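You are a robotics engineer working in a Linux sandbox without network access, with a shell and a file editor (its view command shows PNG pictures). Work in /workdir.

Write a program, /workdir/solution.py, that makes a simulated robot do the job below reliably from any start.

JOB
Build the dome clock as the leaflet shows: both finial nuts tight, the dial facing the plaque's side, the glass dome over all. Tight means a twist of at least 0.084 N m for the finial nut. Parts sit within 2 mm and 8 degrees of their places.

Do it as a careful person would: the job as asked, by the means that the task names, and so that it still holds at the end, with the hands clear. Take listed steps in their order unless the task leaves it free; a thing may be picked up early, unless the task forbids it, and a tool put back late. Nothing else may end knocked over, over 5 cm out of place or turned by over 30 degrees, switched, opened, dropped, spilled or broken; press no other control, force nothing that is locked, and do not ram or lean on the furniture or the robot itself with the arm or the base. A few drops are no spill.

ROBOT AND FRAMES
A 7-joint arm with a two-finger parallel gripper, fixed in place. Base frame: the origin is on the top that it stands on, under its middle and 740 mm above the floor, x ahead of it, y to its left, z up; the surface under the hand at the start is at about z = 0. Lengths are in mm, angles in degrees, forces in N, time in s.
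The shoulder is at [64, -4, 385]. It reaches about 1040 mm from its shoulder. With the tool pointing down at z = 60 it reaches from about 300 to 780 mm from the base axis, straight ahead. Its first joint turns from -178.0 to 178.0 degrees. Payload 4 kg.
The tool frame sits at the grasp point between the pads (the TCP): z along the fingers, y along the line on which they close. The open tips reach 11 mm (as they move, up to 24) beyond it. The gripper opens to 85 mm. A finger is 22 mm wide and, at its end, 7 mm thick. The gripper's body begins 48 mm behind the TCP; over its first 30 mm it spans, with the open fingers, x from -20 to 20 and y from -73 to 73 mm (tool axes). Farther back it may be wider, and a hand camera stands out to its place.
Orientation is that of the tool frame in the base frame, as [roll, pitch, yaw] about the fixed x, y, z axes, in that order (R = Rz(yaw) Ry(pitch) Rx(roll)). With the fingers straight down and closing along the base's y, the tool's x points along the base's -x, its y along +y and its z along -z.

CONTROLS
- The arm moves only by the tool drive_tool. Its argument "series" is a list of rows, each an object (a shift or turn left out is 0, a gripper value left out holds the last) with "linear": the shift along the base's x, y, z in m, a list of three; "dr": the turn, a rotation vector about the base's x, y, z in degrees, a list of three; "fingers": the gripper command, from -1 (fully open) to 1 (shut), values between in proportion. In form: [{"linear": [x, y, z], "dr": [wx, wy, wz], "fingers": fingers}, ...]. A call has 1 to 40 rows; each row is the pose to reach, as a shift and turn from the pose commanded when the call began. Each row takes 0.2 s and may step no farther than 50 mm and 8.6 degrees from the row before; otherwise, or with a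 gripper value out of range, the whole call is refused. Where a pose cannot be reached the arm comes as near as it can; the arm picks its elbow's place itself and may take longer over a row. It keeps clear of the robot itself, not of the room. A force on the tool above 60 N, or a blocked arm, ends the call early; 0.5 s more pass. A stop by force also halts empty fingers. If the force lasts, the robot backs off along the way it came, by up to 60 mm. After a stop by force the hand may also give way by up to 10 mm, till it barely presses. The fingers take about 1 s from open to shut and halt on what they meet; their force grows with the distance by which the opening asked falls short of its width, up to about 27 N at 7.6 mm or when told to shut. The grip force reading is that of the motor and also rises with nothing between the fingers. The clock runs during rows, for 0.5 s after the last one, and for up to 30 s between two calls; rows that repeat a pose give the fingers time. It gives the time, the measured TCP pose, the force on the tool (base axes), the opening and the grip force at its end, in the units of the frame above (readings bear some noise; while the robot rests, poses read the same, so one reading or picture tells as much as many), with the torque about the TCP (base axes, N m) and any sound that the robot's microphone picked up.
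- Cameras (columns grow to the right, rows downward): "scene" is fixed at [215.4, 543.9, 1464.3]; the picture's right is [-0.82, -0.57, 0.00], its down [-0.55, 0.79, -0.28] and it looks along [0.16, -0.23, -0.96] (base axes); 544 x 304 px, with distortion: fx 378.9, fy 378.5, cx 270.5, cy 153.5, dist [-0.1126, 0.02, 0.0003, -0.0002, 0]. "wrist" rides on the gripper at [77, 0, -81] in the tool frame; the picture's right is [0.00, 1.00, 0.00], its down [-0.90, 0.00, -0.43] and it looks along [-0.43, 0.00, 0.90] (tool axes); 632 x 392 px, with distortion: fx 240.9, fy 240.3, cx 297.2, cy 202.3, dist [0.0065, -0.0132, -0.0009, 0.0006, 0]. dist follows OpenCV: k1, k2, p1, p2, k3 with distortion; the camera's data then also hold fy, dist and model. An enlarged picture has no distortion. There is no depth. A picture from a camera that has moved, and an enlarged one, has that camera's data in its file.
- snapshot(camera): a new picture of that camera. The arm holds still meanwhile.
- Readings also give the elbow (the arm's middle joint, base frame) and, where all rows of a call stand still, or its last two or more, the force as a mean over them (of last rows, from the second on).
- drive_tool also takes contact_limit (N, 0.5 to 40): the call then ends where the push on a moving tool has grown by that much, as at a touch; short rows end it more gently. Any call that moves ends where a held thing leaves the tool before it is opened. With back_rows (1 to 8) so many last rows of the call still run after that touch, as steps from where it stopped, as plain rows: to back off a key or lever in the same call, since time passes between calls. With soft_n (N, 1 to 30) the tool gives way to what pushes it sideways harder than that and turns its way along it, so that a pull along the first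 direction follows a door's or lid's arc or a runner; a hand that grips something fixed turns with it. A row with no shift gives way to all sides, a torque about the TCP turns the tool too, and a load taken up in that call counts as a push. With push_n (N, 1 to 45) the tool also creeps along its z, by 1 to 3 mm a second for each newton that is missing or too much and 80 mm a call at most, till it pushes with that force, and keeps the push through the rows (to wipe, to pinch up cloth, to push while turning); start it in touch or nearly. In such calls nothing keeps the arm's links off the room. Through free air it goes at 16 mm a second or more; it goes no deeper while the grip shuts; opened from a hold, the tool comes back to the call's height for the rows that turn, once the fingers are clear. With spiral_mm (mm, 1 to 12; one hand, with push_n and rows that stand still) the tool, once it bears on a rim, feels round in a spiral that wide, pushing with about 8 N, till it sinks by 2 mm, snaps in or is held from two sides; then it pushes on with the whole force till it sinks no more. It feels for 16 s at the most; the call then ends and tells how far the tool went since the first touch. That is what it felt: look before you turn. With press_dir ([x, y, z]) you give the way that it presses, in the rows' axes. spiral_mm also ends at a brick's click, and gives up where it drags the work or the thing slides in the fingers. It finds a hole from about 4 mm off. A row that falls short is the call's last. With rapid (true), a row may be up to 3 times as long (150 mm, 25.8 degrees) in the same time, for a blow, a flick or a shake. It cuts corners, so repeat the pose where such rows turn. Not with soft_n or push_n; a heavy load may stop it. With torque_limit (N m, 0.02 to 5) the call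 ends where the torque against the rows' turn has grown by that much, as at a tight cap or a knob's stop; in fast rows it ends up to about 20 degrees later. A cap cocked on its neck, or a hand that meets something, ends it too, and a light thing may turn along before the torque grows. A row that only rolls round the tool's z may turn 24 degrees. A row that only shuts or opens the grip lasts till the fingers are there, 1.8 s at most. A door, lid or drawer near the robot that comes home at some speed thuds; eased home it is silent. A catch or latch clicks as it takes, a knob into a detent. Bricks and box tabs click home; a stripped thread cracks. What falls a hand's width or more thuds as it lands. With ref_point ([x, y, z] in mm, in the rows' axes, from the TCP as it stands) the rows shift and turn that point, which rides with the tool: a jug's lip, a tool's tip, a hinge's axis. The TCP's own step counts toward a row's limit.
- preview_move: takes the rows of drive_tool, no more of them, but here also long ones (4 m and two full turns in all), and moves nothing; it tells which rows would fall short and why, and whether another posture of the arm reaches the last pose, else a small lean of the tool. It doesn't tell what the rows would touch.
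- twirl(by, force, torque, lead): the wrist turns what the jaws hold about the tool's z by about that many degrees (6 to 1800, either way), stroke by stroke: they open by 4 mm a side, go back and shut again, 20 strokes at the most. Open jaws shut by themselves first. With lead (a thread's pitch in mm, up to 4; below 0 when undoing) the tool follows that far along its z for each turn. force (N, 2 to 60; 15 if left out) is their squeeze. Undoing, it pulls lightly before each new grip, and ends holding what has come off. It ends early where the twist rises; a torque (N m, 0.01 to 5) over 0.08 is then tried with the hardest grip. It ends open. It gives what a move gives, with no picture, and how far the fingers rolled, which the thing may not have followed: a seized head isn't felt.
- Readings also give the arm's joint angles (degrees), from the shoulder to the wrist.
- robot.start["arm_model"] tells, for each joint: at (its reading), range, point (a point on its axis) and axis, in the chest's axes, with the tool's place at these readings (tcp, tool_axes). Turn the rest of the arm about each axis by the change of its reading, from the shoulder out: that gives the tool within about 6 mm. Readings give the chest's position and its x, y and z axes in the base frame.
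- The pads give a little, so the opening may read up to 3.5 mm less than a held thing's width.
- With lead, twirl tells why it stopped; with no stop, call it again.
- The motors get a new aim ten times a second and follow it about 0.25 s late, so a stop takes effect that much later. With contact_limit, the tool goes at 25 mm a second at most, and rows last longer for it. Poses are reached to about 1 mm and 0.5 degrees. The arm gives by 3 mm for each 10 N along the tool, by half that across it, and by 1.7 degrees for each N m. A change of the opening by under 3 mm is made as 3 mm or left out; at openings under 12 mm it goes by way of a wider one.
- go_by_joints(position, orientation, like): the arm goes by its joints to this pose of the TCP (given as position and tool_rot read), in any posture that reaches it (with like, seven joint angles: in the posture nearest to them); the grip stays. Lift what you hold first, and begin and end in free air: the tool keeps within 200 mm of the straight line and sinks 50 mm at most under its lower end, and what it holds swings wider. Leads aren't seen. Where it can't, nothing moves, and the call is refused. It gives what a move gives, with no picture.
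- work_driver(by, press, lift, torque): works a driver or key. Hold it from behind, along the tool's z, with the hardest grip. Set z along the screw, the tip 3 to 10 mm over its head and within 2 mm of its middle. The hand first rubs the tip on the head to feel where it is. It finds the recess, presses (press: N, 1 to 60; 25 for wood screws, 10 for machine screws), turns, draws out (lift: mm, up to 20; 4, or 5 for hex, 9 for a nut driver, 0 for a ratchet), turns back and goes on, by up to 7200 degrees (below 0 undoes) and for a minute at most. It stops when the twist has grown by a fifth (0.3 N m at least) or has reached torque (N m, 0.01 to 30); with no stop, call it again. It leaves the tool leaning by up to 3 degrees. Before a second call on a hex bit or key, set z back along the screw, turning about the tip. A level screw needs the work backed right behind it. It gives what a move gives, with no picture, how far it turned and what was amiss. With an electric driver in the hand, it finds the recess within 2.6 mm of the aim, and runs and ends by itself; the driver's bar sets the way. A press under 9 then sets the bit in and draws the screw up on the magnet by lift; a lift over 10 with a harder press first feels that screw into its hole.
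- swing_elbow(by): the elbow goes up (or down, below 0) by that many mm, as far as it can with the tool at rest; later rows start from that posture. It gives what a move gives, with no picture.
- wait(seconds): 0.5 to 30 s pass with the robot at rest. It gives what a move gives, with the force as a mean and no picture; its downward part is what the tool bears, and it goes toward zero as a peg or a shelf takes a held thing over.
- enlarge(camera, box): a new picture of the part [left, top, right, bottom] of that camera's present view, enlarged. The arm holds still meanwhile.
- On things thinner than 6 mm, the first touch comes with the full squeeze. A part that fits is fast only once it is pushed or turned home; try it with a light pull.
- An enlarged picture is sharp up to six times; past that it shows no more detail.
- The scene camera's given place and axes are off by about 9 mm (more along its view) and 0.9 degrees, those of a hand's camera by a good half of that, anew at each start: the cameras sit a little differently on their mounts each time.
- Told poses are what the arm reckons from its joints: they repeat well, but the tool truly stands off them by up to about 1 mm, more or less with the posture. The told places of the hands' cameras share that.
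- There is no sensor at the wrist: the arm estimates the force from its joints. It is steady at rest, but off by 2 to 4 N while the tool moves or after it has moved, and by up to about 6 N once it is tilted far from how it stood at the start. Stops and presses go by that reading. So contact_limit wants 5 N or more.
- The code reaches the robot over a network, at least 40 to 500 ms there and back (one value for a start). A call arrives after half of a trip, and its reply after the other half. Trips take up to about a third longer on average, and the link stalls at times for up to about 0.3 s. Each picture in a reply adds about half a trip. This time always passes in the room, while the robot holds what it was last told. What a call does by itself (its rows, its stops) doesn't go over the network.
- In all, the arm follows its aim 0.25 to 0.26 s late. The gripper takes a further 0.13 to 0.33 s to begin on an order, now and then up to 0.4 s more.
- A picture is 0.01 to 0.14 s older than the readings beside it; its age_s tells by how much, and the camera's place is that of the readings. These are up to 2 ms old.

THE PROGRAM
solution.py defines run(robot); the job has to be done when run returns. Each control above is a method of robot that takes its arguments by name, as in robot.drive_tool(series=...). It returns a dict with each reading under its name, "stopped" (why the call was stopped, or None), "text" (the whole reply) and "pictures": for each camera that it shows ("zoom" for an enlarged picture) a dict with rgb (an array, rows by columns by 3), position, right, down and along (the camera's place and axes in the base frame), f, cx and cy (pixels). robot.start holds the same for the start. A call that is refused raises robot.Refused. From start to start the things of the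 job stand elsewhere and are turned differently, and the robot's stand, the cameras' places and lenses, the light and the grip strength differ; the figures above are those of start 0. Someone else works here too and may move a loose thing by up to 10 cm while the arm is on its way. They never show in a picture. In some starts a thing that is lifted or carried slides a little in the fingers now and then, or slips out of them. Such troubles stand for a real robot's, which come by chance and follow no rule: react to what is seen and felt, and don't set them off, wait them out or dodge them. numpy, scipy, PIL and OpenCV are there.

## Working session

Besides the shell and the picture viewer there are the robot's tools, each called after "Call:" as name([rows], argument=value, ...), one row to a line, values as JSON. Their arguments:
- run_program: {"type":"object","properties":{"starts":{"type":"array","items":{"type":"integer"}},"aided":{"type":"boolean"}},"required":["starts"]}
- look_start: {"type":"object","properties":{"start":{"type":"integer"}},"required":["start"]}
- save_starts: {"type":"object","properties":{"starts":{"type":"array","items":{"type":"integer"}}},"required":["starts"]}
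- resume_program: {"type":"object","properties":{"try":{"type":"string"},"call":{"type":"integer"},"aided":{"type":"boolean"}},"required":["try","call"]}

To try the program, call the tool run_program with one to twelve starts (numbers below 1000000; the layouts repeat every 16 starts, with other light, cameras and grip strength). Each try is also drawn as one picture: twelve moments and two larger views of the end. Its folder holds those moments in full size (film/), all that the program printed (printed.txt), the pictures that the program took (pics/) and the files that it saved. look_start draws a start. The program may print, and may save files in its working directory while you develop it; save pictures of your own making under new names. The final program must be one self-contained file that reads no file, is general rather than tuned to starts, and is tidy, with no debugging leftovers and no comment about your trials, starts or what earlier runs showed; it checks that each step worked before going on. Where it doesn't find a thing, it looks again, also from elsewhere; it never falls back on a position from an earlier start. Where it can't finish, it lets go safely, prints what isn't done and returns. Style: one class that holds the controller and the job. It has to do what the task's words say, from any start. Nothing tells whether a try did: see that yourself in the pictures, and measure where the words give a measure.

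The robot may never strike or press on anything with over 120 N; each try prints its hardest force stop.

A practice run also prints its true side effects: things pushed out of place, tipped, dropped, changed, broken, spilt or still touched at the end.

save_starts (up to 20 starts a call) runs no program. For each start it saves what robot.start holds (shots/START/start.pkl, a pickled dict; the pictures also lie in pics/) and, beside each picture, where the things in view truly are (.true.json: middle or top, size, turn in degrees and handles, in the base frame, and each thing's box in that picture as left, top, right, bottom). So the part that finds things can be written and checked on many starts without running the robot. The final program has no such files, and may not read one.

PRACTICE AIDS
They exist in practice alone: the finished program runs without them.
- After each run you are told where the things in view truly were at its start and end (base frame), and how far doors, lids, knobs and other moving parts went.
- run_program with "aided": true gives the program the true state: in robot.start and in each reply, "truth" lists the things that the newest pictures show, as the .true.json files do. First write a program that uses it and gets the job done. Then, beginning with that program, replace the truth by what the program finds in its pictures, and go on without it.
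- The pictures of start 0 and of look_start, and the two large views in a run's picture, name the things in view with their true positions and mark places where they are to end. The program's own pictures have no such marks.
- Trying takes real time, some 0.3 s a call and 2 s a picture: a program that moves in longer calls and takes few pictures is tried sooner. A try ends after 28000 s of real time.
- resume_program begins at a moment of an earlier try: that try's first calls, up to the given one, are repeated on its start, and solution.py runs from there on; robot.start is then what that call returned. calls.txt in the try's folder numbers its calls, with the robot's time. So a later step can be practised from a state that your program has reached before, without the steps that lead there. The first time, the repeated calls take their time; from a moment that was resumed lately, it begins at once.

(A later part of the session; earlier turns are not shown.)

```bash
cd /workdir && cat dev/p3.py dev/p4.py; sed -n 280,295p dev/p5.py
```

```text
# --------------------------------------------------------------------------------------- vision

def project(view, points):
    """The pixels and depths at which a view shows points."""
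    local = (np.asarray(points, float) - view.pose[:3, 3]) @ view.pose[:3, :3]
    depth = np.maximum(local[..., 2], 1e-3)
    return local[..., :2] * (view.f / depth)[..., None] + view.centre, depth


def rays(view, pixels):
    flat = (np.asarray(pixels, float) - view.centre) / view.f
    return np.concatenate([flat, np.ones(flat.shape[:-1] + (1,))], axis=-1) @ view.pose[:3, :3].T


def inside(view, pixels, border=2):
    size = np.array(view.rgb.shape[1::-1])
    return np.all((pixels >= border) & (pixels < size - 1 - border), axis=-1)


def sample(image, pixels):
    """An image's values at an array of pixels with two leading axes."""
    return cv2.remap(image, pixels.astype(np.float32), None, cv2.INTER_LINEAR, borderMode=cv2.BORDER_REPLICATE)


@lru_cache(18)
def blurred(view, blur):
    mix = np.array([[0.2, 0.25, 0.15], [0.0, 0.9, -0.9], [0.7, -0.7, 0.0]], np.float32)
    return cv2.GaussianBlur(cv2.transform(view.rgb.astype(np.float32), mix), (0, 0), max(blur, 0.7))


def channels(view, blur):
    """Brightness and two colour differences of a view, smoothed by about so many pixels."""
    return blurred(view, round(2 * max(blur, 0.5) ** 0.5) ** 2 / 4)


def outline(shape, T, view, blockers=(), count=200):
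    """Points on those edges of a model that a view can show, with the edges' directions, in the model's frame."""
    eye = carry(inverse(T), view.pose[:3, 3])
    sight = eye - shape.a
    sight /= np.linalg.norm(sight, axis=1, keepdims=True)
    left, right = np.sum(sight * shape.left, axis=1), np.sum(sight * shape.right, axis=1)
    shown = np.nonzero((left * right < 0) | (shape.sharp & (np.minimum(left, right) > 0.05)))[0]
    span = shape.b[shown] - shape.a[shown]
    length = np.linalg.norm(np.cross(span, sight[shown]), axis=1) + 1e-9
    total = np.cumsum(length)
    spacing = total[-1] / count / 12
    marks = (np.arange(12 * count) + 0.5) * spacing
    edge = np.searchsorted(total, marks)
    points = shape.b[shown[edge]] - span[edge] * ((total[edge] - marks) / length[edge])[:, None]
    framed = np.nonzero(inside(view, project(view, carry(T, points))[0], 4))[0]
    stride = max(1, round(len(framed) / count))
    points, edge = points[framed[::stride]], edge[framed[::stride]]
    keep = ~hidden(points, eye, shape, margin=-0.04, owner=shape.owner[shown[edge]])
    world = carry(T, points)
    for other, at, margin in list(blockers) + view.blockers:
        if keep.any():
            keep[keep] = ~hidden(world[keep], view.pose[:3, 3], other, at, margin)
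    along = span[edge][keep]
    return points[keep], along / np.linalg.norm(along, axis=1, keepdims=True), stride * spacing


def edge_geometry(view, T, points, along):
    """Pixels, depths and the unit normals in the picture of edge points."""
    pixels, depth = project(view, carry(T, points))
    tangent = project(view, carry(T, points + 0.05 * along))[0] - pixels
    tangent /= np.linalg.norm(tangent, axis=1, keepdims=True) + 1e-12
    return pixels, depth, tangent[:, ::-1] * [1, -1]


def find_edges(view, pixels, normal, reach):
    """For each pixel the offset along its normal, within about reach pixels, to the likeliest edge, and its strength."""
    step = max(0.7, reach / 5)
    image = channels(view, 0.8 * step)
    offsets = np.arange(-11, 12) * step
    line = pixels[:, None] + normal[:, None] * offsets[:, None]
    tangent = (normal[:, ::-1] * [1, -1] * 1.6 * step)[:, None]
    profile = sum(sample(image, line + k * tangent) for k in (-1, 0, 1)) / 3
    slope = np.linalg.norm(profile[:, 2:] - profile[:, :-2], axis=2) / (profile[:, 1:-1, 0] + 25)
    centre, before, after = slope[:, 1:-1], slope[:, :-2], slope[:, 2:]
    offsets = offsets[2:-2]
    strength = centre ** 2 / (centre ** 2 + 0.07 ** 2) * ((centre >= before) & (centre > after))
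    best = np.argmax(strength * np.sqrt(np.sqrt(centre)) * np.exp(-0.5 * (offsets / reach) ** 2), axis=1)
    rows = np.arange(len(best))
    a, b, c = before[rows, best], centre[rows, best], after[rows, best]
    fraction = np.clip(0.5 * (c - a) / np.maximum(2 * b - a - c, 1e-6), -0.5, 0.5)
    return offsets[best] + fraction * step, strength[rows, best]


def fit(shape, T, views, others=(), reaches=(1.2, 0.7, 0.35, 0.2), slack=(20, 20, 20, 60, 60, 60),
        prior=None, count=200, axes=np.eye(3)):
    """Moves a model until its edges lie on the edges in the views, each of which may be a little out of place.

    slack is how far the pose may plausibly differ from the prior, along and about the three given axes.
    Returns the pose, the share of the model's edges that the views confirm, and the length confirmed.
    """
    prior = T if prior is None else prior
    both = np.kron(np.eye(2), axes)
    stiffness = both / np.square(np.asarray(slack, float)) @ both.T
    firmness = np.eye(3) / (0.25 if len(views) > 1 else 0.001) ** 2
    offsets = np.zeros((len(views), 3))
    for reach in reaches:
        edges = []
        for view, offset in zip(views, offsets):
            points, along, spacing = outline(shape, T, view, others, count)
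            if len(points) >= 6:
                pixels, depth, normal = edge_geometry(view, shift(offset) @ T, points, along)
                grain = depth.mean() / view.f
                away, strength = find_edges(view, pixels, normal, max(reach / grain, 1.0))
                edges.append(Record(view=view, offset=offset, points=points, targets=pixels + normal * away[:, None],
                                    normal=normal, strength=strength, grain=grain, spacing=spacing))
        if not edges:
            return T, 0.0, 0.0
        for narrowing in (1.0, 0.7, 0.5, 0.4):
            middle = carry(T, shape.middle)
            hessian = stiffness.copy()
            gradient = stiffness @ np.r_[carry(prior, shape.middle) - middle, twist(T, prior)]
            for e in edges:
                world = carry(T, e.points)
                pixels, depth = project(e.view, world + e.offset)
                miss = np.sum((e.targets - pixels) * e.normal, axis=1) * depth / e.view.f
                slant = np.sum(e.normal * (pixels - e.view.centre), axis=1) / e.view.f
                push = np.column_stack([e.normal, -slant]) @ e.view.pose[:3, :3].T
                jacobian = np.hstack([push, np.radians(np.cross(world - middle, push))])
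                width = max(reach * narrowing, 0.5 * e.grain)
                weight = e.strength / (1 + (miss / width) ** 2) ** 2 * 40 / count / (0.08 + 0.3 * e.grain) ** 2
                e.hessian = jacobian.T @ (jacobian * weight[:, None])
                e.gradient = jacobian.T @ ((miss + push @ e.offset) * weight)
                e.give = np.linalg.inv(e.hessian[:3, :3] + firmness)
                e.hits = np.sum(e.strength * np.exp(-0.5 * (miss / (0.07 + 0.5 * e.grain)) ** 2))
                hessian += e.hessian - e.hessian[:, :3] @ e.give @ e.hessian[:3]
                gradient += e.gradient - e.hessian[:, :3] @ e.give @ e.gradient[:3]
            step = np.linalg.solve(hessian, gradient)
            T = shift(middle + step[:3]) @ turn(step[3:]) @ shift(-middle) @ T
            for e in edges:
                e.offset[:] = e.give @ (e.gradient - e.hessian @ step)[:3]
    share = sum(e.hits for e in edges) / sum(len(e.points) for e in edges)
    return T, share, sum(e.hits * e.spacing for e in edges) / len(views)



# -------------------------------------------------------------------------------- finding things

CHANCE = 0.12


def camera_pose(shot):
    T = shift(shot["position"])
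    T[:3, :3] = Rotation.from_matrix(np.column_stack([shot["right"], shot["down"], shot["along"]])).as_matrix()
    return T


def grid(x0, x1, y0, y1, step, z=0.0, at=np.eye(4)):
    """Points in rows and columns on a level plane."""
    x, y = np.meshgrid(np.arange(x0, x1, step), np.arange(y0, y1, step))
    return carry(at, np.stack([x, y, np.full(x.shape, z)], axis=-1))


def shades(view):
    """The logarithms of a view's red, green and blue."""
    return np.log(cv2.GaussianBlur(view.rgb.astype(np.float32), (0, 0), 0.7) + 10)


@lru_cache(6)
def evidence(view, colour, wood):
    """1 where a view has a colour and -1 where it has not, judged against the shades of the boards' wood."""
    r, g, b = (shade - level for shade, level in zip(cv2.split(shades(view)), wood))
    glare = np.clip(g + wood[1] - 5.42, 0, 1) * 6
    cues = {"brass": g - b + 0.4 * (g - r) + glare - 0.15, "paper": np.minimum(b - 0.1, b - r - 0.2), "wood": 0.25 + r - g}
    if colour == "ivory":  # paler than wood and warmer than the mat, but so is the sheen on the table
        window = min(int(22 * view.f / view.pose[2, 3]), 127) * 2 + 1
        around = cv2.medianBlur(np.clip(100 * (b - r + 1), 0, 255).astype(np.uint8), window) / np.float32(100) - 1
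        cues[colour] = 2 * np.min([0.19 - np.abs(b - r - 0.29), np.abs(b - r - around) - 0.08, b + 0.6], axis=0)
    return np.clip(cues[colour] / 0.1, -1, 1)


def open_sight(view, others=()):
    """The pixels of a view that neither the fingers nor those of some other things that have a margin cover."""
    mask = np.ones(view.rgb.shape[:2], np.uint8)
    for shape, T, margin in view.blockers + list(others):
        middle, depth = project(view, carry(T, shape.middle))
        for hull in shape.hulls:
            if hull.opaque and margin > 0 and (depth < 2 * shape.radius or inside(view, middle, -2 * shape.radius * view.f / depth)):
                pixels, depths = project(view, carry(T, hull.corners))
                if depths.max() > 5:
                    polygon = cv2.convexHull(np.clip(pixels, -20000, 20000).round().astype(np.int32))
                    cv2.fillConvexPoly(mask, polygon, 0)
                    cv2.polylines(mask, [polygon], True, 0, int(2 * margin * view.f / max(depths.mean(), 60)) + 2)
    return mask


def flatten(view, image, points, mask):
    """The values of an image of a view at a grid of points, and where a mask lets the view show these points."""
    pixels, depth = project(view, points)
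    shown = inside(view, pixels) & (depth > 30)
    pixels = np.clip(pixels, -10, 10000)
    return sample(image, pixels), shown & (sample(mask, pixels) > 0)


def consensus(views, colour, wood, points, others=()):
    """How well the views agree that each point of a grid has a colour, from -1 to 1."""
    total, weights = np.zeros((2, *points.shape[:2]), np.float32)
    for view in views:
        value, shown = flatten(view, evidence(view, colour, wood), points, open_sight(view, others))
        total += value * shown
        weights += shown
    return (total - 0.5) / (weights + 0.5)


def find_mat(views):
    """The pose of the green work mat, with x along it and y away from the robot, and the shades of the wooden boards on it."""
    points = grid(-300, 1100, -700, 1000, 5.0)
    layers = [flatten(view, cv2.GaussianBlur(shades(view), (0, 0), 1.2), points, open_sight(view)) for view in views]
    green = np.max([np.where(shown, np.minimum(s[..., 1] - s[..., 0], 2 * (s[..., 1] - s[..., 2]) + 0.25), -1)
                    for s, shown in layers], axis=0)
    mask = (green > np.sort(green, axis=None)[-1000] - 0.12).astype(np.uint8)
    mask = cv2.morphologyEx(mask, cv2.MORPH_OPEN, np.ones((4, 4), np.uint8))
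    if not mask.any():
        raise Trouble("the work mat is not in sight")
    centre, size, direction = cv2.minAreaRect(points[mask > 0][:, :2].astype(np.float32))
    mat = shift(*centre, 0) @ turn(Z, direction + 90 * (size[0] < size[1]))
    mat = mat @ turn(Z, 180 * (mat[:3, 1] @ mat[:3, 3] < 0))
    boards = (mask == 0) & np.all(np.abs(carry(inverse(mat), points)) < [300, 110, 1], axis=-1)
    return mat, tuple(np.median(np.concatenate([s[shown & boards] for s, shown in layers[1:]]), axis=0))


def on_level(poses, sights, height=0.0):
    """Where sight lines, each given in its own camera's frame, meet a level plane."""
    lines = np.einsum("nij,nj->ni", poses[:, :3, :3], sights)
    return poses[:, :2, 3] + lines[:, :2] * ((height - poses[:, 2, 3]) / lines[:, 2])[:, None]


def landmarks(views):
    """Spots that two views from different places both show, as the told poses and the sight lines of both."""
    sift = cv2.SIFT_create(1000, contrastThreshold=0.01, enable_precise_upscale=True)
    marks, pairs = [], []
    for view in views:
        points, looks = sift.detectAndCompute(cv2.cvtColor(view.rgb, cv2.COLOR_RGB2GRAY), open_sight(view))
        if len(points) > 20:
            sights = rays(view, [point.pt for point in points]) @ view.pose[:3, :3]
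            poses = np.tile(view.told, (len(points), 1, 1))
            marks.append(Record(looks=looks, sights=sights, poses=poses, places=on_level(poses, sights)))
    for a, b in combinations(marks, 2):
        near = (cdist(a.places, b.places) < 35).astype(np.uint8)
        if np.abs(a.poses[0] - b.poses[0]).max() > 5 and near.sum() > 500:
            choices = [m for m in cv2.BFMatcher().knnMatch(a.looks, b.looks, 2, near) if len(m) == 2]
            sure = [(m.queryIdx, m.trainIdx) for m, rival in choices if m.distance < min(0.7 * rival.distance, 250)]
            if len(sure) > 5:
                i, j = np.transpose(sure)
                pairs.append((a.poses[i], a.sights[i], b.poses[j], b.sights[j]))
    if not pairs:
        raise Trouble("the hand camera could not be calibrated")
    return [np.concatenate(column) for column in zip(*pairs)]


def calibrate(views):
    """Finds how the hand camera really sits, from the grain of the table and the boards seen from several places.

    Returns the correction of the camera's told pose and the places at which the table was recognised.
    """
    poses, sights, other_poses, other_sights = landmarks(views)

    def gaps(error, height):
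        correction = shift(error[:3]) @ turn(error[3:])
        return on_level(poses @ correction, sights, height) - on_level(other_poses @ correction, other_sights, height)

    def settle(error, widths, heights):
        for width in widths:
            misses = np.linalg.norm([gaps(error, height) for height in heights], axis=2)
            height, weight = np.take(heights, misses.argmin(axis=0)), 1 / (1 + (misses.min(axis=0) / width) ** 2)
            miss, *others = ((gaps(error + e, height) * weight[:, None]).ravel() for e in 0.01 * np.eye(7, 6, -1))
            error = error - np.linalg.lstsq(np.transpose(others - miss) / 0.01, miss)[0]
        return np.sum(weight ** 2), error

    rough = settle(np.zeros(6), np.geomspace(12, 0.8, 12), [0.0])[1]
    up = np.r_[poses[0, 2, :3], 0, 0, 0]
    error = max((settle(rough + up * rise, np.geomspace(1.5, 0.5, 8), [0.0, BOARD_TOP]) for rise in (0, 4.5, 9)),
                key=lambda result: result[0])[1]
    correction = shift(error[:3]) @ turn(error[3:])
    return correction, on_level(poses @ correction, sights)[np.linalg.norm(gaps(error, 0.0), axis=1) < 0.6]


def best_views(views, place, others=(), most=7):
    """The sharpest views that show a place, each from another side."""
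    chosen = []
    for view in sorted(views, key=lambda view: project(view, place)[1] / view.f):
        eye = view.pose[:3, 3]
        if (inside(view, project(view, place)[0], 8) and all(angle(eye - place, v.pose[:3, 3] - place) > 6 for v in chosen)
                and not any(hidden(place[None], eye, shape, T)[0] for shape, T, _ in view.blockers + list(others))):
            chosen.append(view)
    return chosen[:most]


def patches(scores, points, distance, band, headings):
    """The likeliest poses, best first, of a patch in a map. distance tells how far outside of it a point lies."""
    step = np.linalg.norm(points[0, 1] - points[0, 0])
    along = bearing(points[0, 1] - points[0, 0])
    reach = 230 // step * step
    matches = []
    for yaw in headings:
        around = grid(-reach, reach + 1, -reach, reach + 1, step, at=turn(Z, -yaw))
        outside = distance(around[..., 0], around[..., 1])
        stencil = np.select([outside < -band, outside < 0, outside < band], [0.1, 1, -1]).astype(np.float32)
        matches.append(cv2.filter2D(scores, -1, stencil, borderType=cv2.BORDER_CONSTANT))
    match, poses = np.max(matches, axis=0), []
    for _ in range(3):
        best = np.unravel_index(match.argmax(), match.shape)
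        poses.append(shift(points[best] * [1, 1, 0]) @ turn(Z, along + headings[np.argmax([m[best] for m in matches])]))
        match[np.linalg.norm(points - points[best], axis=-1) < 30] = -np.inf
    return poses


def attitudes(kind, tilt, spin):
    """A kind of thing at a tilt in all headings, with its middle over the origin and its lowest point level with it."""
    for yaw in np.arange(0, 360 if tilt % 180 else max(kind.period, 1), 24 if kind.shape.radius < 20 else 12):
        T = turn(Z, yaw) @ turn(Y, tilt) @ turn(Z, spin)
        yield shift(-carry(T, kind.shape.middle) * [1, 1, 0] - Z * carry(T, kind.shape.corners)[:, 2].min()) @ T


def guess(kind, spot, match):
    """The best guesses, as scores, kinds and poses, at how a kind of thing rests near a spot on its support.

    match shifts a pose to where it fits best, and returns the score and the pose there.
    """
    guesses = []
    for rest in kind.rests:
        scores, poses = zip(*(match(shift(spot) @ T) for T in attitudes(kind, *rest)))
        peaks = np.nonzero((scores >= np.roll(scores, 1)) & (scores >= np.roll(scores, -1)))[0]
        guesses += [(scores[i], kind, poses[i]) for i in sorted(peaks, key=lambda i: -scores[i])[:2]]
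    return guesses


def by_colour(kind, spot, views, others, wood):
    """Guesses at a kind of thing near a spot, scored by the area of its colour that they explain."""
    size, step, height = 96, kind.shape.radius / 22, spot[2] + 7
    points = grid(*np.array([-size, size - 1] * 2) * step / 2, step, 7, shift(spot))
    maps = scipy.fft.rfft2([np.multiply(*flatten(view, evidence(view, kind.colour, wood), points, open_sight(view, others)))
                            for view in views])
    moves = np.stack(np.meshgrid(*[np.fft.fftfreq(size, 1 / size) * step] * 2), axis=-1)
    too_far = np.linalg.norm(moves, axis=-1) > 6 + 0.55 * kind.shape.radius

    def match(T):
        stencils = np.zeros((len(views), size, size), np.float32)
        hulls = [(carry(T, hull.corners), kind.paint.get(i, 1)) for i, hull in enumerate(kind.shape.hulls)]
        for stencil, view in zip(stencils, views):
            eye = view.pose[:3, 3]
            for corners, paint in sorted(hulls, key=lambda hull: -np.linalg.norm(hull[0].mean(axis=0) - eye)):
                flat = eye + (corners - eye) * ((height - eye[2]) / (corners[:, 2:] - eye[2]))
                polygon = cv2.convexHull(((flat - points[0, 0])[:, :2] * 8 / step).astype(np.int32))
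                cv2.fillConvexPoly(stencil, polygon, paint, shift=3)
        areas = scipy.fft.irfft2(np.sum(maps * scipy.fft.rfft2(stencils).conj(), axis=0)) * step ** 2 / len(views)
        best = np.unravel_index(np.where(too_far, -np.inf, areas).argmax(), areas.shape)
        return areas[best], shift(*moves[best], 0) @ T

    return [found for found in guess(kind, spot, match) if found[0] > 30]


def edge_field(view, mask):
    """How strongly and which way edges run near each pixel of a view, as a vector at twice the angle of their normal."""
    scale = view.f / view.pose[2, 3]
    image = channels(view, 0.25 * scale)
    slope = (np.gradient(image, axis=1) + 1j * np.gradient(image, axis=0)) * scale / (image[..., :1] + 25)
    field = mask * np.sum(slope ** 2, axis=-1) / (np.sum(np.abs(slope) ** 2, axis=-1) + 0.15 ** 2)
    return cv2.GaussianBlur(np.dstack([field.real, field.imag]).astype(np.float32), (0, 0), 0.7 * scale)


def by_edges(kind, spot, views, others):
    """Guesses at a kind of thing near a spot, scored by the length of the edges that they explain."""
    fields = [edge_field(view, open_sight(view, others)) for view in views]
    moves = grid(-33, 34, -33, 34, 1.5).reshape(-1, 1, 3)

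    def match(T):
        lengths = np.zeros(len(moves))
        for view, field in zip(views, fields):
            points, along, spacing = outline(kind.shape, T, view, (), 50)
            if len(points):
                normals = edge_geometry(view, T, points, along)[2] @ [1, 1j]
                edges = sample(field, project(view, carry(T, points) + moves)[0]) @ [1, 1j]
                lengths += spacing * np.real(edges @ normals.conj() ** 2)
        return lengths.max(), shift(moves[lengths.argmax()]) @ T

    return guess(kind, spot, match)


def recognise(guesses, hints, views, others):
    """The kind, the pose and the share of edges seen of the thing that fits best, out of some guesses and hints."""
    guesses = sorted(guesses, key=lambda guess: -guess[0])[:60]
    dice = np.random.default_rng(0)

    def judge(kind, T):
        slack = (6, 6, 0.2, 0.1, 0.1, 20) if abs(T[2, 2]) > 0.9998 else (6, 6, 3, 20, 20, 20)
        T, share, length = fit(kind.shape, T, views, others, np.geomspace(1 + kind.shape.radius / 12, 0.3, 5), slack, count=120)
        return Record(merit=length * (1 - CHANCE / max(share, 0.01)), kind=kind, pose=T, share=share)

    def varied(result, change):
        middle = shift(result.kind.shape.hulls[0].middle)
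        return max(result, judge(result.kind, result.pose @ middle @ change @ inverse(middle)), key=lambda r: r.merit)

    results = [judge(kind, T) for score, kind, T in guesses if score > 0.7 * guesses[0][0]] + [judge(*hint) for hint in hints]
    for _ in range(6 if results else 0):
        results = sorted(results, key=lambda r: -r.merit)[:6]
        for axis in (X, Y, Z):
            results[0] = varied(results[0], turn(axis, 180))
        if results[0].share > 0.55:
            break
        results = [varied(r, shift(dice.normal(0, r.kind.shape.radius / 20, 3)) @ turn(dice.normal(0, 7, 3))) for r in results]
    return max(results, key=lambda r: r.merit, default=None)
                options += [(cost + 0.3 * awkward, T, sight, joints)] * (joints is not None)
        views, apart, failures = [], 1.6 * slant * np.sin(np.pi / max(count, 3)), 0
        while options and len(views) < count and failures < 8:
            sights = [place - view.pose[:3, 3] for view in [*seen, *views]]
            options.sort(key=lambda o: -o[0] - 0.03 * np.abs(o[3] - self.joints).sum() - self.misgivings(o[1])
                         - sum(max(0.0, apart - angle(o[2], sight)) for sight in sights))
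            while options:
                _, T, _, _ = options.pop()
                eye = carry(T, self.mount[:3, 3])
                if (self.clear(T, self.gap, cloud, grip=self.grip)
                        and not any(hidden(target, eye, shape, at).sum() > 1 for shape, at, _ in others)):
                    if self.reach(T):
                        views.append(self.close_up(place, size))
                    else:
                        failures += 1
                    break
```

```bash
cd /workdir && cat dev/patch.py dev/sv.py dev/lg; ls runs/031_start161 | head -30
```

```text
import pickle,time,sys,traceback
np.set_printoptions(suppress=True,precision=2,linewidth=170)
ALL=[BASE,CUP,CARRIER,BALL,PLINTH,COLUMN,PLATFORM,NUT,MOVEMENT,CREST,DOME,LEFT_BOARD,RIGHT_BOARD,LEAFLET,STAND];KN={k.name:k for k in ALL}
class Spy:
    def __init__(s,robot): s.r=robot;s.n=0;s.start=robot.start;s.Refused=robot.Refused;s.truth={};s.f=open('log.txt','w',buffering=1);s.last=None;s.known={}
    def log(s,*a): print(f'[{s.n}]',*a,file=s.f)
    def __getattr__(s,name):
        def call(**k):
            s.n+=1
            try: r=getattr(s.r,name)(**k)
            except s.Refused as e: s.log(name,'REFUSED',e,np.round(k.get('like',0)),np.round(k.get('position',0)),'from',s.c.joints.round());raise
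            if 'truth' in r:
                s.truth=r['truth']
                for t in s.truth:
                    old=s.known.setdefault(t['name'],[]);p=np.array(t['centre'],float)
                    if not any(np.linalg.norm(p-o)<10 for o in old) and not(s.c.held and np.linalg.norm(p-s.c.held.pose[:3,3])<330 and s.c.held.kind.name.split()[-1] in t['name']):
                        if s.n>60: s.log('  NEWPOS',t['name'],p,'tilt',t['tilt'],'nearest old',min([int(np.linalg.norm(p-o)) for o in old],default=-1),'tool',s.c.tool[:3,3].round())
                        old.append(p)
            if 'position' in r:
                s.last=r;extra={a:b for a,b in k.items() if a not in('series','position','orientation','like')}
                s.log(' .',name[:5],len(k.get('series',[])),extra or '',r['position'],r['tool_rot'],'F',r['contact_force'],'g',r['finger_gap'],'q',[round(x) for x in r['joint angles']],'t',r['clock'],*(['STOP',r['stopped']] if r['stopped'] else []),*[f'{a}={r[a]}' for a in r if 'sound' in a or 'heard' in a])
                if name not in('drive_tool','go_by_joints') or r['stopped']: s.log('   TEXT',r['text'][:700].replace('\n',' | '))
            return r
        return call
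def state(c):
    return dict(things=[(t.kind.name,t.pose.copy(),t.seat,t.staged) for t in c.things],held=c.things.index(c.held) if c.held in c.things else None,grip=c.grip and dict(vars(c.grip)),
        tool=c.tool,gap=c.gap,**{a:getattr(c,a,None) for a in('correction','mat','wood','table','mount','wall','aim','floor','lost','joints')})
def instrument(c,spy):
    G=globals();out=open('fits.pkl','wb')
    class LOG:
        def append(e): pickle.dump(e,out);out.flush()
    pic=c.picture
    def picture(*a,**k):
        v=pic(*a,**k);v.name=spy.n;v.tool=c.tool;v.gap=c.gap
        if c.held: spy.log('  off aim',(c.tool-c.aim)[:3,3],twist(c.aim,c.tool))
        return v
    c.picture=picture
    PNG=set()
    def pv(v):
        png=None if v.name in PNG else cv2.imencode('.png',v.rgb)[1];PNG.add(v.name)
        return dict(png=png,name=v.name,pose=v.pose,told=v.told,f=v.f,centre=v.centre,tool=v.tool,gap=v.gap)
    f0=G['fit'];f1=G['recognise'];f2=G['find_hole']
    def fit(shape,T,views,*a,**k):
        r=f0(shape,T,views,*a,**k);who=sys._getframe(1).f_code.co_name
        if who=='settle' and sys._getframe(2).f_code.co_name=='refit':
            fr=sys._getframe(2);who='refit' if T is fr.f_locals['thing'].pose else 'rival'
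            if who=='rival' and r[1]>.3: spy.log('    rival',r[0][:3,3]-fr.f_locals['thing'].pose[:3,3],f'share {r[1]:.2f} len {r[2]:.0f}')
        if who in('refit','settle'):
            kind=[x for x in ALL if x.shape is shape][0];d=r[0][:3,3]-T[:3,3];w=twist(T,r[0])
            if who=='settle': d=d@c.tool[:3,:3];w=w@c.tool[:3,:3]
            if who=='settle' and sys._getframe(2).f_code.co_name!='sight_held': return r
            spy.log('  fit',who,kind.name,[v.name for v in views],'d',d,'w',w,f'share {r[1]:.2f} len {r[2]:.0f}')
            s=state(c);LOG.append(dict(n=spy.n,who=who,kind=kind.name,prior=T,pose=r[0],share=r[1],views=[pv(v) for v in views],state=s,truth=spy.truth))
        return r
    def recognise(guesses,hints,views,*a):
        r=f1(guesses,hints,views,*a);L=sys._getframe(1).f_locals;kinds=L.get('kinds') or list(dict.fromkeys(c.missing()))
        spots=L.get('spots') or [L['spot']+Z*h for h in {float(c.support(L['spot'],12*s)) for s in SIDES}]
        spy.log('  recognise',[v.name for v in views],r and f'{r.kind.name} {carry(r.pose,r.kind.shape.middle)} tilt {angle(r.pose[:3,2],Z):.0f} share {r.share:.2f}')
        s=state(c);LOG.append(dict(n=spy.n,who='recognise',kinds=[k.name for k in kinds],spots=spots,kind=r and r.kind.name,pose=r and r.pose,views=[pv(v) for v in views],state=s,truth=spy.truth))
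        return r
    def find_hole(ball,views,others):
        r=f2(ball,views,others);tr=[t['tilt'] for t in spy.truth if 'ball' in t['name'] and np.linalg.norm(t['centre']-ball[:3,3])<14]
        spy.log('  hole',f'tilt {angle(r[0],-Z):.0f} az {bearing(r[0]):.0f} score {r[1]:.1f} truth',tr)
        s=state(c);LOG.append(dict(n=spy.n,who='hole',kind=BALL.name,pose=ball,views=[pv(v) for v in views],state=s,truth=spy.truth))
        return r
    G.update(fit=fit,recognise=recognise,find_hole=find_hole)
    def wrapm(name,show):
        m=getattr(c,name)
        def w(*a,**k):
            if name in('assemble','insert','tighten','set_down','search','examine_ball'): pickle.dump(dict(state(c),lenses=c.lenses),open(f'state_{spy.n}.pkl','wb'))
            spy.log('==',name,show(*a),f'cpu {time.process_time():.0f}')
            try: return m(*a,**k)
            except Trouble as e: spy.log('!! TROUBLE in',name,e);raise
        setattr(c,name,w)
    def way(w): T=w.tool;return f"c{w.cost:.0f} pitch{w.grip.pitch} hold{w.grip.hold[:3,3]} gap{w.gap} lean{np.degrees(np.arcsin(T[2,0])):.0f}/{np.degrees(np.arcsin(T[2,1])):.0f}"
    wrapm('assemble',lambda k,s:k.name);wrapm('pick',lambda t,w:f'{t.kind.name} {t.pose[:3,3]} tilt {angle(t.pose[:3,2],Z):.0f} '+way(w));wrapm('insert',lambda s:c.held.kind.name)
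    for n in('set_down','tighten','recover','survey','take_stock','square_carrier','search','examine_ball','find_clock','make_room','scan_clock','find_dome_again'): wrapm(n,lambda *a:'')
    m1=c.detour;m2=c.follow;m3=c.sight_fingers;m4=c.stranded
    def detour(*a): r=m1(*a);spy.log('  DETOUR',r and len(r),len(a[0]),len(a[1]));return r
    def follow(*a):
        r=m2(*a)
        if not r: spy.log('  SETBACK')
        return r
    def sight_fingers(v): a=c.correction;m3(v);spy.log('  FINGERS',(c.mount@c.correction-c.mount@a)[:3,3])
    def stranded(k,s):
        r=m4(k,s)
        if r: spy.log('  STRANDED',k.name)
        return r
    c.detour,c.follow,c.sight_fingers,c.stranded=detour,follow,sight_fingers,stranded
    m0=c.confirm
    def confirm(t,seat):
        try: m0(t,seat)
        finally: g=t.kind.nearest(c.goal(t.kind,seat),t.pose);spy.log('  SEATED',t.kind.name,t.seat is not None,carry(t.pose,t.kind.shape.middle)-carry(g,t.kind.shape.middle),twist(g,t.pose))
    c.confirm=confirm
    return LOG
def run(robot):
    spy=Spy(robot)
    if RESUME:
        s=pickle.load(open(RESUME,'rb'));spy.start=dict(robot.start,pictures=s['lenses']);spy.n=int(RESUME.split('_')[-1][:-4])
    c=spy.c=Clockmaker(spy)
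    if RESUME:
        for a in('correction','mat','wood','table','mount','wall','aim'): setattr(c,a,s[a])
        c.wood=tuple(c.wood);c.things=[];c.lost=s.get('lost') or []
        for n,T,seat,st in s['things']: t=Thing(KN[n],T);t.seat=seat;t.staged=st;c.things.append(t)
        if s['held'] is not None: c.held=c.things[s['held']];c.grip=Record(**s['grip'])
    LOG=instrument(c,spy)
    try: main(c)
    except SystemExit: pass
    except Exception: traceback.print_exc(file=sys.stdout)
    for t in spy.truth: spy.log('END',t['name'],t['centre'],t['yaw'],t['tilt'])
    import resource;print('MB',resource.getrusage(0).ru_maxrss//1024,'calls',spy.n,'cpu',round(time.process_time()))
def main(c):
    if not RESUME: return c.build()
    steps=STEPS[len(c.clock())-1:]
    if c.held or c.lost: c.attempt(c.recover)
    while steps and c.attempt(c.assemble,*steps[0]): steps.pop(0)
    c.attempt(c.retire);print('left',len(steps))
exec(open('/workdir/dev/dv.py').read())
for f in ('p4','p4b'): exec(open(f'/workdir/dev/{f}.py').read())
exec(open('/workdir/dev/p5.py').read()+open('/workdir/dev/p6.py').read())
import pickle,time
def unpk(v,E=np.eye(4),name=''):
    return Record(rgb=cv2.imdecode(v['png'],1),told=v['told'],pose=v['told']@E if v['tool'] is not None else v['told'],f=v['f'],centre=v['centre'],cache={},weight=1.,name=name,
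      blockers=[(hand(85,False),v['tool'],.8)] if v['tool'] is not None else [])
def SV(s,cal=True):
    f=sorted(glob.glob(f'/workdir/runs/01[234]_start{s}/survey.pkl'))[-1]
    d=pickle.load(open(f,'rb'));E=np.eye(4);d=Record(**d)
    if cal: E,d.table=pickle.load(open(f'/workdir/dev/cal{s}.pkl','rb'))
    d.E=E;d.wide=[unpk(v,E,f'w{i}') for i,v in enumerate(d.wide)];d.views=[unpk(v,E,f'{s}:{i}') for i,v in enumerate(d.views)]
    return d
DEBUG=0
NAMES={'base':'dome clock base','platform':'clock platform','movement':'dome clock movement','crest':'dial crest'}
def offline(s):
    class R: pass
    r=R();r.start=pickle.load(open(f'/workdir/shots/{s%16}/start.pkl','rb'))
    c=Clockmaker(r);d=SV(s);c.mat,c.wood=find_mat(d.wide);c.correction=d.E;c.table=np.percentile((d.table - c.mat[:2, 3]) @ c.mat[:2, :2], [0.3, 99.7], axis=0)
    return c,d
def compare(c,truth,quiet=True):
    out=[]
    for t in c.things:
        tr=[x for x in truth if x['name']==NAMES.get(t.kind.name,t.kind.name)]
        if not tr: continue
        w=carry(t.pose,t.kind.shape.corners);m=carry(t.pose,t.kind.shape.middle)
        x=min(tr,key=lambda x:np.linalg.norm(m-x['centre']));e=m-x['centre'];tilt=angle(t.pose[:3,2],Z)
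        dy=wrap(bearing(t.pose[:3,0])-x['yaw'],t.kind.period) if t.kind.period and tilt<40 else 0
        bad=np.linalg.norm(e)>2.6 or (t.kind is not BALL and abs(tilt-x['tilt'])>6) or abs(dy)>4
        if bad or not quiet: out.append(f"{t.kind.name} {m[:2].round()} e{e.round(1)} tilt {tilt:.0f}/{x['tilt']} dy {dy:.0f}")
    return out
ALL=[BASE,CUP,CARRIER,BALL,PLINTH,COLUMN,PLATFORM,NUT,MOVEMENT,CREST,DOME,LEFT_BOARD,RIGHT_BOARD,LEAFLET,STAND];KN={k.name:k for k in ALL}
KN['x']=COLUMN
def stock(s):
    f=sorted(glob.glob(f'/workdir/runs/*_start{s}/stock.pkl'))[-1];d=Record(**pickle.load(open(f,'rb')))
    for e in d.log+getattr(d,'balls',[]): e['views']=[unpk(v,d.E) for v in e['views']]
    return d
exec(open('/workdir/dev/p5.py').read()+open('/workdir/dev/p6.py').read()+open('/workdir/dev/p7.py').read())
def restore(path,joints=None):
    """A Clockmaker from a state pickle (or a state dict in fits.pkl)."""
    s=pickle.load(open(path,'rb')) if isinstance(path,str) else path
    c=Clockmaker(Record(start=pickle.load(open('/workdir/shots/0/start.pkl','rb'))))
    for a in('correction','mat','wood','table','mount','wall','aim','tool','gap'): setattr(c,a,s[a])
    c.things=[];c.wood=tuple(c.wood)
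    for n,T,seat,st in s['things']: t=Thing(KN[n],T);t.seat=seat;t.staged=st;c.things.append(t)
    if s['held'] is not None: c.held=c.things[s['held']];c.grip=Record(**s['grip'])
    q=s.get('joints')
    if q is None: q=posture(c.aim,c.joints)[0]
    if q is not None: c.joints=q
    return c
def fits(run):
    f=open(glob.glob(f'/workdir/runs/{run}*/fits.pkl')[0],'rb');L=[];P={}
    while True:
        try: e=pickle.load(f)
        except Exception: break
        if isinstance(e,list): return e
        for v in e['views']: v['png']=P.setdefault(v['name'],v['png'])
        L.append(e)
    return L
def mkviews(e):
    return [Record(rgb=cv2.imdecode(v['png'],1),told=v['told'],pose=v['pose'],f=v['f'],centre=v['centre'],cache={},name=str(v['name']),blockers=[(hand(round(v['gap']),False),v['tool'],.8)]) for v in e['views']]
def picviews(run,a,b,c):
    out=[]
    for n in range(a,b+1):
        for f in glob.glob(f'/workdir/runs/{run}*/pics/{n:03d}_zoom.png'):
            v=load(f,c.correction);v.blockers=[(hand(85,False),v.told@inverse(c.mount),.8)];out.append(v)
    return out
#!/bin/bash
# lg run from to [regex] [width]
awk -F'[][]' -v a=$2 -v b=$3 '$2>=a && $2<=b' /workdir/runs/$1*/log.txt | grep -v 'off aim\|TEXT' | grep -E "${4:-.}" | sed -e 's/, / /g; s/\.[0-9]\([] ]\)/\1/g; s/  */ /g; s/{.contact_limit.: /L/; s/; the commanded.*//; s/ t [0-9.]*//; s/pendulum //; s/stopped in row/row/; s/the force on the tool changed by as much as was asked/touch/' | cut -c1-${5:-150}
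calls.txt
film
film.png
fits.pkl
log.txt
pics
printed.txt
solution.py
state_1328.pkl
state_1618.pkl
state_1667.pkl
state_1957.pkl
state_2006.pkl
state_202.pkl
state_219.pkl
state_2296.pkl
state_2345.pkl
state_235.pkl
state_255.pkl
state_2635.pkl
state_2684.pkl
state_274.pkl
state_289.pkl
state_2968.pkl
state_3017.pkl
state_310.pkl
state_3307.pkl
state_3356.pkl
state_360.pkl
state_3646.pkl
```

```bash
cd /workdir && dev/lg 031_start161 890 1075 . 210 | head -130; dev/lg 031_start161 100 125 'recogn|NEWPOS' 200
```

```text
[890] . go_by 0 [486 225 90] [-180 0 30] F [0 -0 1] g 22 q [28 48 1 99 -1 32 3]
[891] . go_by 0 [479 207 76] [-179 0 -14] F [0 -0 2] g 22 q [27 49 1 102 -2 29 -39]
[892] . drive 3 [480 207 50] [-179 0 -14] F [0 -1 0] g 22 q [27 52 1 102 -2 26 -39]
[893] . drive 3 [479 207 66] [-179 0 -14] F [-0 -0 0] g 22 q [27 50 1 102 -2 27 -39]
[894] . drive 4 [467 164 66] [-179 0 -14] F [-0 0 1] g 22 q [22 48 1 108 -1 23 -35]
[896] . drive 4 [479 207 66] [-179 0 -14] F [-0 -1 2] g 22 q [26 50 0 102 -1 28 -40]
[897] . drive 3 [479 207 50] [-179 0 -14] F [-0 -1 2] g 22 q [26 52 0 102 -1 26 -40]
[898] fit refit finial nut [895 898] d [-0 -0.33 -0 ] w [ 0.01 0.01 -0. ] share 0.73 len 88
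[899] . drive 5 L7} [479 207 41] [-179 0 -14] F [0 0 1] g 22 q [26 53 0 102 -1 24 -40]
[900] . drive 8 L7} [479 207 26] [-179 0 -14] F [-0 -1 2] g 22 q [26 55 0 102 -1 23 -40]
[901] . drive 1 [479 207 26] [-179 0 -14] F [-0 -1 2] g 14 q [26 55 0 102 -1 23 -40]
[902] . drive 8 [479 208 48] [-179 0 -14] F [0 -1 -0] g 14 q [26 52 0 102 -1 25 -40]
[903] fit settle finial nut [903] d [-0.09 0.57 0.05] w [-0.01 -0.72 0. ] share 0.76 len 70
[903] == insert finial nut cpu 146
[904] . drive 5 [479 207 98] [-179 0 -14] F [-0 0 0] g 14 q [26 46 1 102 -1 31 -40]
[905] . go_by 0 [408 302 128] [-179 -0 60] F [1 -1 -1] g 14 q [40 42 0 103 0 35 20]
[906] . go_by 0 [317 371 159] [-179 -1 134] F [0 -0 -0] g 14 q [53 38 -2 104 0 38 80]
[907] . drive 3 [317 372 134] [-179 -1 135] F [-1 -2 1] g 14 q [53 41 -2 105 1 35 80]
[908] fit settle finial nut [908] d [-0.32 0.22 -0.12] w [ 0. -0.16 0. ] share 0.74 len 68
[909] fit refit base [909] d [ 0.31 -0.02 -0 ] w [-0.01 0.02 0.02] share 0.61 len 663
[909] fit refit platform [908] d [-0.15 0.09 -0.08] w [-0. -0. -0.03] share 0.68 len 60
[910] . drive 5 [317 372 129] [-179 -1 135] F [0 0 2] g 14 q [53 42 -2 105 1 34 80]
[911] fit settle finial nut [911] d [-0.51 0.11 -0.25] w [-0.02 -0.22 0. ] share 0.74 len 68
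[912] fit refit base [912] d [-0.21 -0.19 0.01] w [-0.01 0. -0 ] share 0.64 len 681
[912] fit refit platform [911] d [ 0.14 0.02 -0.02] w [0. 0. 0.16] share 0.67 len 54
[913] . drive 4 [317 372 127] [-179 -1 135] F [0 0 1] g 14 q [53 42 -2 105 1 34 80]
[914] . drive 11 L6} [317 372 120] [-179 -1 135] F [0 2 -1] g 13 q [53 43 -2 105 1 33 80]
[914] == tighten cpu 147
[915] NEWPOS finial nut [316. 372. 107.] tilt 0 nearest old 248 tool [318. 373. 121.]
[915] . twirl 0 {'by': 150 'force': 20 'torque': 0.125 'lead': 0.8} [316 372 121] [-179 1 -14] F [0 -2 0] g 21 q [69 44 22 106 -29 36 -43]
[916] . drive 28 [317 372 120] [-180 -0 135] F [-0 1 0] g 21 q [45 44 -15 105 19 34 63]
[917] . twirl 0 {'by': 150 'force': 20 'torque': 0.125 'lead': 0.8} [316 372 120] [180 0 -14] F [0 -1 0] g 21 q [66 43 17 106 -21 34 -52]
[918] . drive 28 [317 372 119] [179 -0 135] F [0 1 0] g 21 q [40 46 -23 104 29 36 55]
[919] . twirl 0 {'by': 150 'force': 20 'torque': 0.125 'lead': 0.8} [315 372 120] [-180 0 -14] F [0 -0 0] g 22 q [64 43 12 106 -16 33 -56]
[920] . drive 27 [317 372 120] [-179 0 135] F [-0 -0 1] g 22 q [38 46 -27 104 33 38 51]
[921] . twirl 0 {'by': 150 'force': 20 'torque': 0.125 'lead': 0.8} [315 372 119] [-180 0 -14] F [0 -0 2] g 22 q [63 43 12 106 -15 33 -57]
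[922] . drive 27 [317 372 120] [179 -0 135] F [0 -0 1] g 22 q [37 46 -28 105 34 37 51]
[923] . twirl 0 {'by': 150 'force': 20 'torque': 0.125 'lead': 0.8} [315 372 119] [180 0 -14] F [1 -0 1] g 21 q [63 43 11 106 -14 33 -57]
[924] . drive 27 [318 371 118] [-179 -0 135] F [-0 -0 1] g 21 q [37 47 -28 104 34 38 50]
[925] . twirl 0 {'by': 150 'force': 20 'torque': 0.125 'lead': 0.8} [315 372 119] [179 0 -14] F [1 -0 2] g 21 q [62 43 11 105 -14 33 -58]
[926] . drive 27 [317 372 119] [-180 0 135] F [-1 -0 0] g 21 q [37 47 -28 104 34 38 50]
[927] . twirl 0 {'by': 150 'force': 20 'torque': 0.125 'lead': 0.8} [316 372 118] [-179 0 -14] F [-0 -1 1] g 21 q [62 43 10 106 -14 33 -58]
[928] . drive 28 [317 372 118] [179 -0 135] F [0 -0 1] g 21 q [37 47 -28 105 35 37 49]
[929] . twirl 0 {'by': 150 'force': 20 'torque': 0.125 'lead': 0.8} [315 373 119] [-179 -0 -14] F [1 -0 0] g 21 q [62 43 10 106 -13 32 -58]
[930] . drive 27 [317 372 117] [179 0 135] F [1 -0 0] g 21 q [37 47 -28 105 35 37 49]
[931] . twirl 0 {'by': 150 'force': 20 'torque': 0.125 'lead': 0.8} [315 373 117] [-180 -0 -14] F [1 0 -0] g 22 q [62 43 10 106 -13 32 -59]
[932] . drive 28 [318 372 118] [179 0 135] F [0 0 0] g 22 q [36 47 -29 104 35 38 49]
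[933] . twirl 0 {'by': 150 'force': 20 'torque': 0.125 'lead': 0.8} [315 372 117] [-179 0 -14] F [1 -1 -0] g 22 q [62 43 10 106 -13 32 -58]
[934] . drive 27 [317 372 117] [179 0 135] F [-0 0 -0] g 22 q [36 47 -29 104 35 38 49]
[935] . twirl 0 {'by': 150 'force': 20 'torque': 0.125 'lead': 0.8} [316 372 117] [-179 0 -14] F [0 -0 0] g 21 q [62 43 10 106 -12 32 -59]
[936] . drive 28 [318 372 116] [179 0 135] F [-0 0 1] g 22 q [36 47 -29 104 36 38 48]
[937] . twirl 0 {'by': 150 'force': 20 'torque': 0.125 'lead': 0.8} [316 373 116] [-179 0 -14] F [0 -1 1] g 21 q [62 43 10 106 -12 32 -59]
[938] . drive 28 [317 372 116] [-180 0 135] F [0 -1 2] g 21 q [36 47 -29 104 36 38 48]
[939] . twirl 0 {'by': 150 'force': 20 'torque': 0.125 'lead': 0.8} [316 372 116] [-179 0 -14] F [-0 0 1] g 21 q [62 43 9 106 -12 32 -59]
[940] . drive 27 [317 372 116] [179 -0 135] F [-0 -0 1] g 21 q [36 47 -29 105 36 37 48]
[941] . twirl 0 {'by': 150 'force': 20 'torque': 0.125 'lead': 0.8} [315 373 116] [-179 -0 -14] F [-0 -0 1] g 21 q [62 43 9 106 -12 32 -59]
[942] . drive 28 [317 372 116] [179 0 135] F [0 -1 -0] g 21 q [36 47 -29 104 36 38 48]
[943] . twirl 0 {'by': 150 'force': 20 'torque': 0.125 'lead': 0.8} [316 372 115] [-179 -0 40] F [1 0 2] g 21 q [52 43 -5 105 6 32 -20] STOP the twist at the wrist rose to the torque asked for
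[944] . drive 18 [317 373 116] [179 -0 135] F [1 -1 -0] g 21 q [36 48 -30 104 36 38 49]
[945] . twirl 0 {'by': 150 'force': 20 'torque': 0.125 'lead': 0.8} [317 372 116] [-179 0 111] F [0 0 -0] g 21 q [40 46 -24 104 29 36 31] STOP the twist at the wrist rose to the torque asked for
[946] . drive 6 [317 372 116] [-180 0 135] F [1 -0 2] g 21 q [36 48 -30 104 36 38 48]
[947] . drive 8 [317 372 141] [180 0 135] F [0 -1 -1] g 21 q [35 45 -32 104 34 41 50]
[948] fit refit base [948] d [-0.14 -0.05 -0.01] w [-0. 0.01 0.42] share 0.62 len 688
[949] fit refit finial nut [949] d [-0.05 0.38 -0.51] w [ 0.39 0.46 -0. ] share 0.61 len 63
[949] SEATED finial nut True [ 0.05 0 -0.51] [ 0.39 0.46 -0. ]
[949] == assemble finial nut cpu 147
[949] == make_room cpu 149
[949] == pick glass dome [240.76 -61.61 -0.01] tilt 0 c61 pitch30 hold[ 84.75 0. 164.07] gap30 lean-30/0 cpu 153
[950] . drive 3 [317 371 155] [180 0 135] F [0 0 -0] g 21 q [34 44 -33 103 33 43 51]
[951] . drive 1 [317 371 155] [180 0 135] F [0 0 -0] g 30 q [34 44 -33 103 33 43 51]
[952] . go_by 0 [248 -65 234] [-180 29 -30] F [-0 1 1] g 30 q [-24 25 1 122 -4 63 -3]
[953] . drive 4 [248 -65 209] [-180 29 -29] F [-1 -0 3] g 30 q [-24 29 1 123 -4 58 -3]
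[954] . drive 3 [248 -65 224] [-180 29 -29] F [-1 0 1] g 30 q [-24 26 1 122 -4 61 -3]
[955] . drive 4 [225 -104 224] [-180 29 -29] F [-0 -0 0] g 30 q [-29 26 3 122 0 61 3]
[957] . drive 4 [248 -65 224] [-180 29 -29] F [-1 -2 3] g 30 q [-23 27 1 122 -4 61 -3]
[958] . drive 3 [248 -66 209] [-180 29 -29] F [-0 1 3] g 30 q [-23 29 1 123 -4 58 -3]
[959] fit refit glass dome [956 959] d [-0.68 1.02 -0.52] w [-0.01 -0.01 0. ] share 0.49 len 463
[960] . drive 5 L7} [247 -64 198] [-180 29 -29] F [-0 0 4] g 30 q [-23 30 1 124 -4 56 -3]
[961] . drive 8 L7} [247 -64 184] [-180 29 -29] F [-1 0 1] g 30 q [-23 32 1 124 -4 54 -2]
[962] . drive 1 [247 -64 184] [-180 29 -29] F [-0 0 1] g 21 q [-23 32 1 124 -4 54 -2]
[963] . drive 8 [247 -64 205] [-180 29 -29] F [-1 0 -3] g 21 q [-23 29 1 123 -4 58 -3]
[964] fit settle glass dome [964] d [-0.44 0.06 0.32] w [-0.06 -0.15 0.02] share 0.46 len 427
[964] == set_down cpu 153
[965] . drive 5 [247 -64 256] [-180 29 -29] F [-1 0 -3] g 21 q [-23 22 1 120 -4 67 -3]
[966] NEWPOS glass dome [461. 179. 180.] tilt 0 nearest old 337 tool [248. -64. 256.]
[966] . go_by 0 [467 174 275] [179 29 -40] F [-1 -0 -3] g 21 q [8 39 0 83 -22 80 -40]
[967] . drive 5 [466 174 200] [179 30 -40] F [-0 0 -1] g 21 q [8 45 0 87 -23 70 -36]
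[968] . drive 10 L7} [466 174 185] [179 30 -40] F [-1 0 0] g 21 q [8 47 0 88 -23 68 -35]
[969] NEWPOS glass dome [460. 179. 89.] tilt 0 nearest old 91 tool [467. 174. 185.]
[969] . drive 1 [467 174 185] [179 29 -40] F [-1 -0 2] g 35 q [8 47 0 88 -23 68 -35]
[970] . drive 8 [467 174 210] [179 29 -40] F [-0 -0 0] g 35 q [8 44 0 87 -23 71 -36]
[971] . drive 3 [466 173 225] [179 29 -40] F [-1 1 1] g 35 q [8 43 0 86 -23 73 -37]
[972] . drive 1 [466 173 225] [179 30 -40] F [-1 0 1] g 85 q [8 43 0 86 -23 73 -37]
[972] == pick finial nut [139.55 -37 6 ] tilt 90 c127 pitch60 hold[-5.84 -0.94 29.93] gap21 lean60/-0 cpu 155
[973] . drive 1 [466 173 225] [179 30 -40] F [-1 0 1] g 21 q [8 43 0 86 -23 73 -37]
[974] . drive 4 [467 174 250] [179 29 -40] F [-0 0 1] g 21 q [8 41 0 85 -22 76 -38]
[975] . go_by 0 [338 68 188] [142 -8 -86] F [-0 0 0] g 21 q [27 46 21 100 -11 76 -90]
[976] . go_by 0 [244 -42 237] [179 -60 -140] F [-0 -0 -0] g 21 q [46 51 41 115 2 75 -143]
[977] . drive 9 [244 -42 87] [179 -60 -139] F [-0 -1 0] g 21 q [41 71 32 110 -8 61 -145]
[978] . drive 6 [156 -22 52] [179 -60 -139] F [-0 -0 -0] g 21 q [46 75 24 120 -15 49 -149]
[979] . drive 3 [156 -22 66] [179 -60 -139] F [-1 -0 -1] g 21 q [46 73 25 121 -14 50 -149]
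[980] . drive 4 [185 -56 66] [179 -60 -139] F [-2 -0 0] g 21 q [42 74 29 119 -11 50 -145]
[982] . drive 4 [156 -21 66] [179 -60 -139] F [-0 -2 -0] g 21 q [46 73 25 121 -14 50 -149]
[983] . drive 3 [156 -21 51] [179 -60 -139] F [-0 -1 0] g 21 q [46 76 24 120 -15 49 -149]
[984] fit refit finial nut [981 984] d [0 1.16 0.33] w [-0.53 0.26 0. ] share 0.52 len 44
[985] . drive 4 L7} [157 -20 41] [-179 -60 -140] F [-1 0 2] g 21 q [46 77 24 119 -15 49 -150]
[986] . drive 8 L7} [157 -20 26] [-179 -60 -140] F [-1 -1 -0] g 21 q [46 79 24 117 -16 48 -150]
[987] . drive 1 [158 -20 27] [-179 -60 -140] F [0 -1 2] g 9 q [46 79 24 117 -16 49 -150]
[988] . drive 1 [157 -20 26] [-179 -60 -140] F [-0 -1 -1] g 21 q [46 79 24 117 -16 48 -150]
[988] !! TROUBLE in pick the fingers missed the finial nut
[988] !! TROUBLE in assemble the fingers missed the finial nut
[988] == recover cpu 156
[989] . drive 12 [157 -20 252] [-179 -60 -140] F [-1 -1 -0] g 21 q [54 45 38 128 0 71 -150]
[989] == assemble finial nut cpu 156
[989] == search cpu 156
[990] . drive 11 [157 -20 352] [-179 -60 -140] F [-0 -0 -1] g 21 q [60 29 44 125 8 89 -153]
[991] . drive 1 [157 -20 352] [-179 -60 -140] F [-1 -2 -1] g 85 q [60 28 44 125 8 89 -153]
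[992] . drive 7 [157 -20 352] [-179 -60 -140] F [-1 -2 -1] g 85 q [60 28 44 125 8 89 -153]
[992] SETBACK
[993] . drive 7 [157 -20 352] [-179 -60 -140] F [-1 -2 -0] g 85 q [60 28 44 125 8 89 -153]
[993] SETBACK
[993] DETOUR 3 2 6
[994] . drive 8 [157 -20 352] [-179 -60 -140] F [-1 -2 -1] g 85 q [60 28 44 125 8 89 -153]
[994] SETBACK
[994] DETOUR 3 1 6
[995] . drive 7 [157 -20 352] [-179 -60 -140] F [-1 -2 -1] g 85 q [60 28 44 125 8 89 -153]
[995] SETBACK
[995] DETOUR 3 2 6
[996] . drive 8 [157 -20 352] [-179 -60 -140] F [-1 -2 -0] g 85 q [60 28 44 125 8 89 -153]
[996] SETBACK
[106] recognise [97 102 106] guard cup [468.91 552.71 6.57] tilt 0 share 0.72
[118] recognise [110 113 118] finial nut [148.21 -28.27 6.83] tilt 90 share 0.52
```

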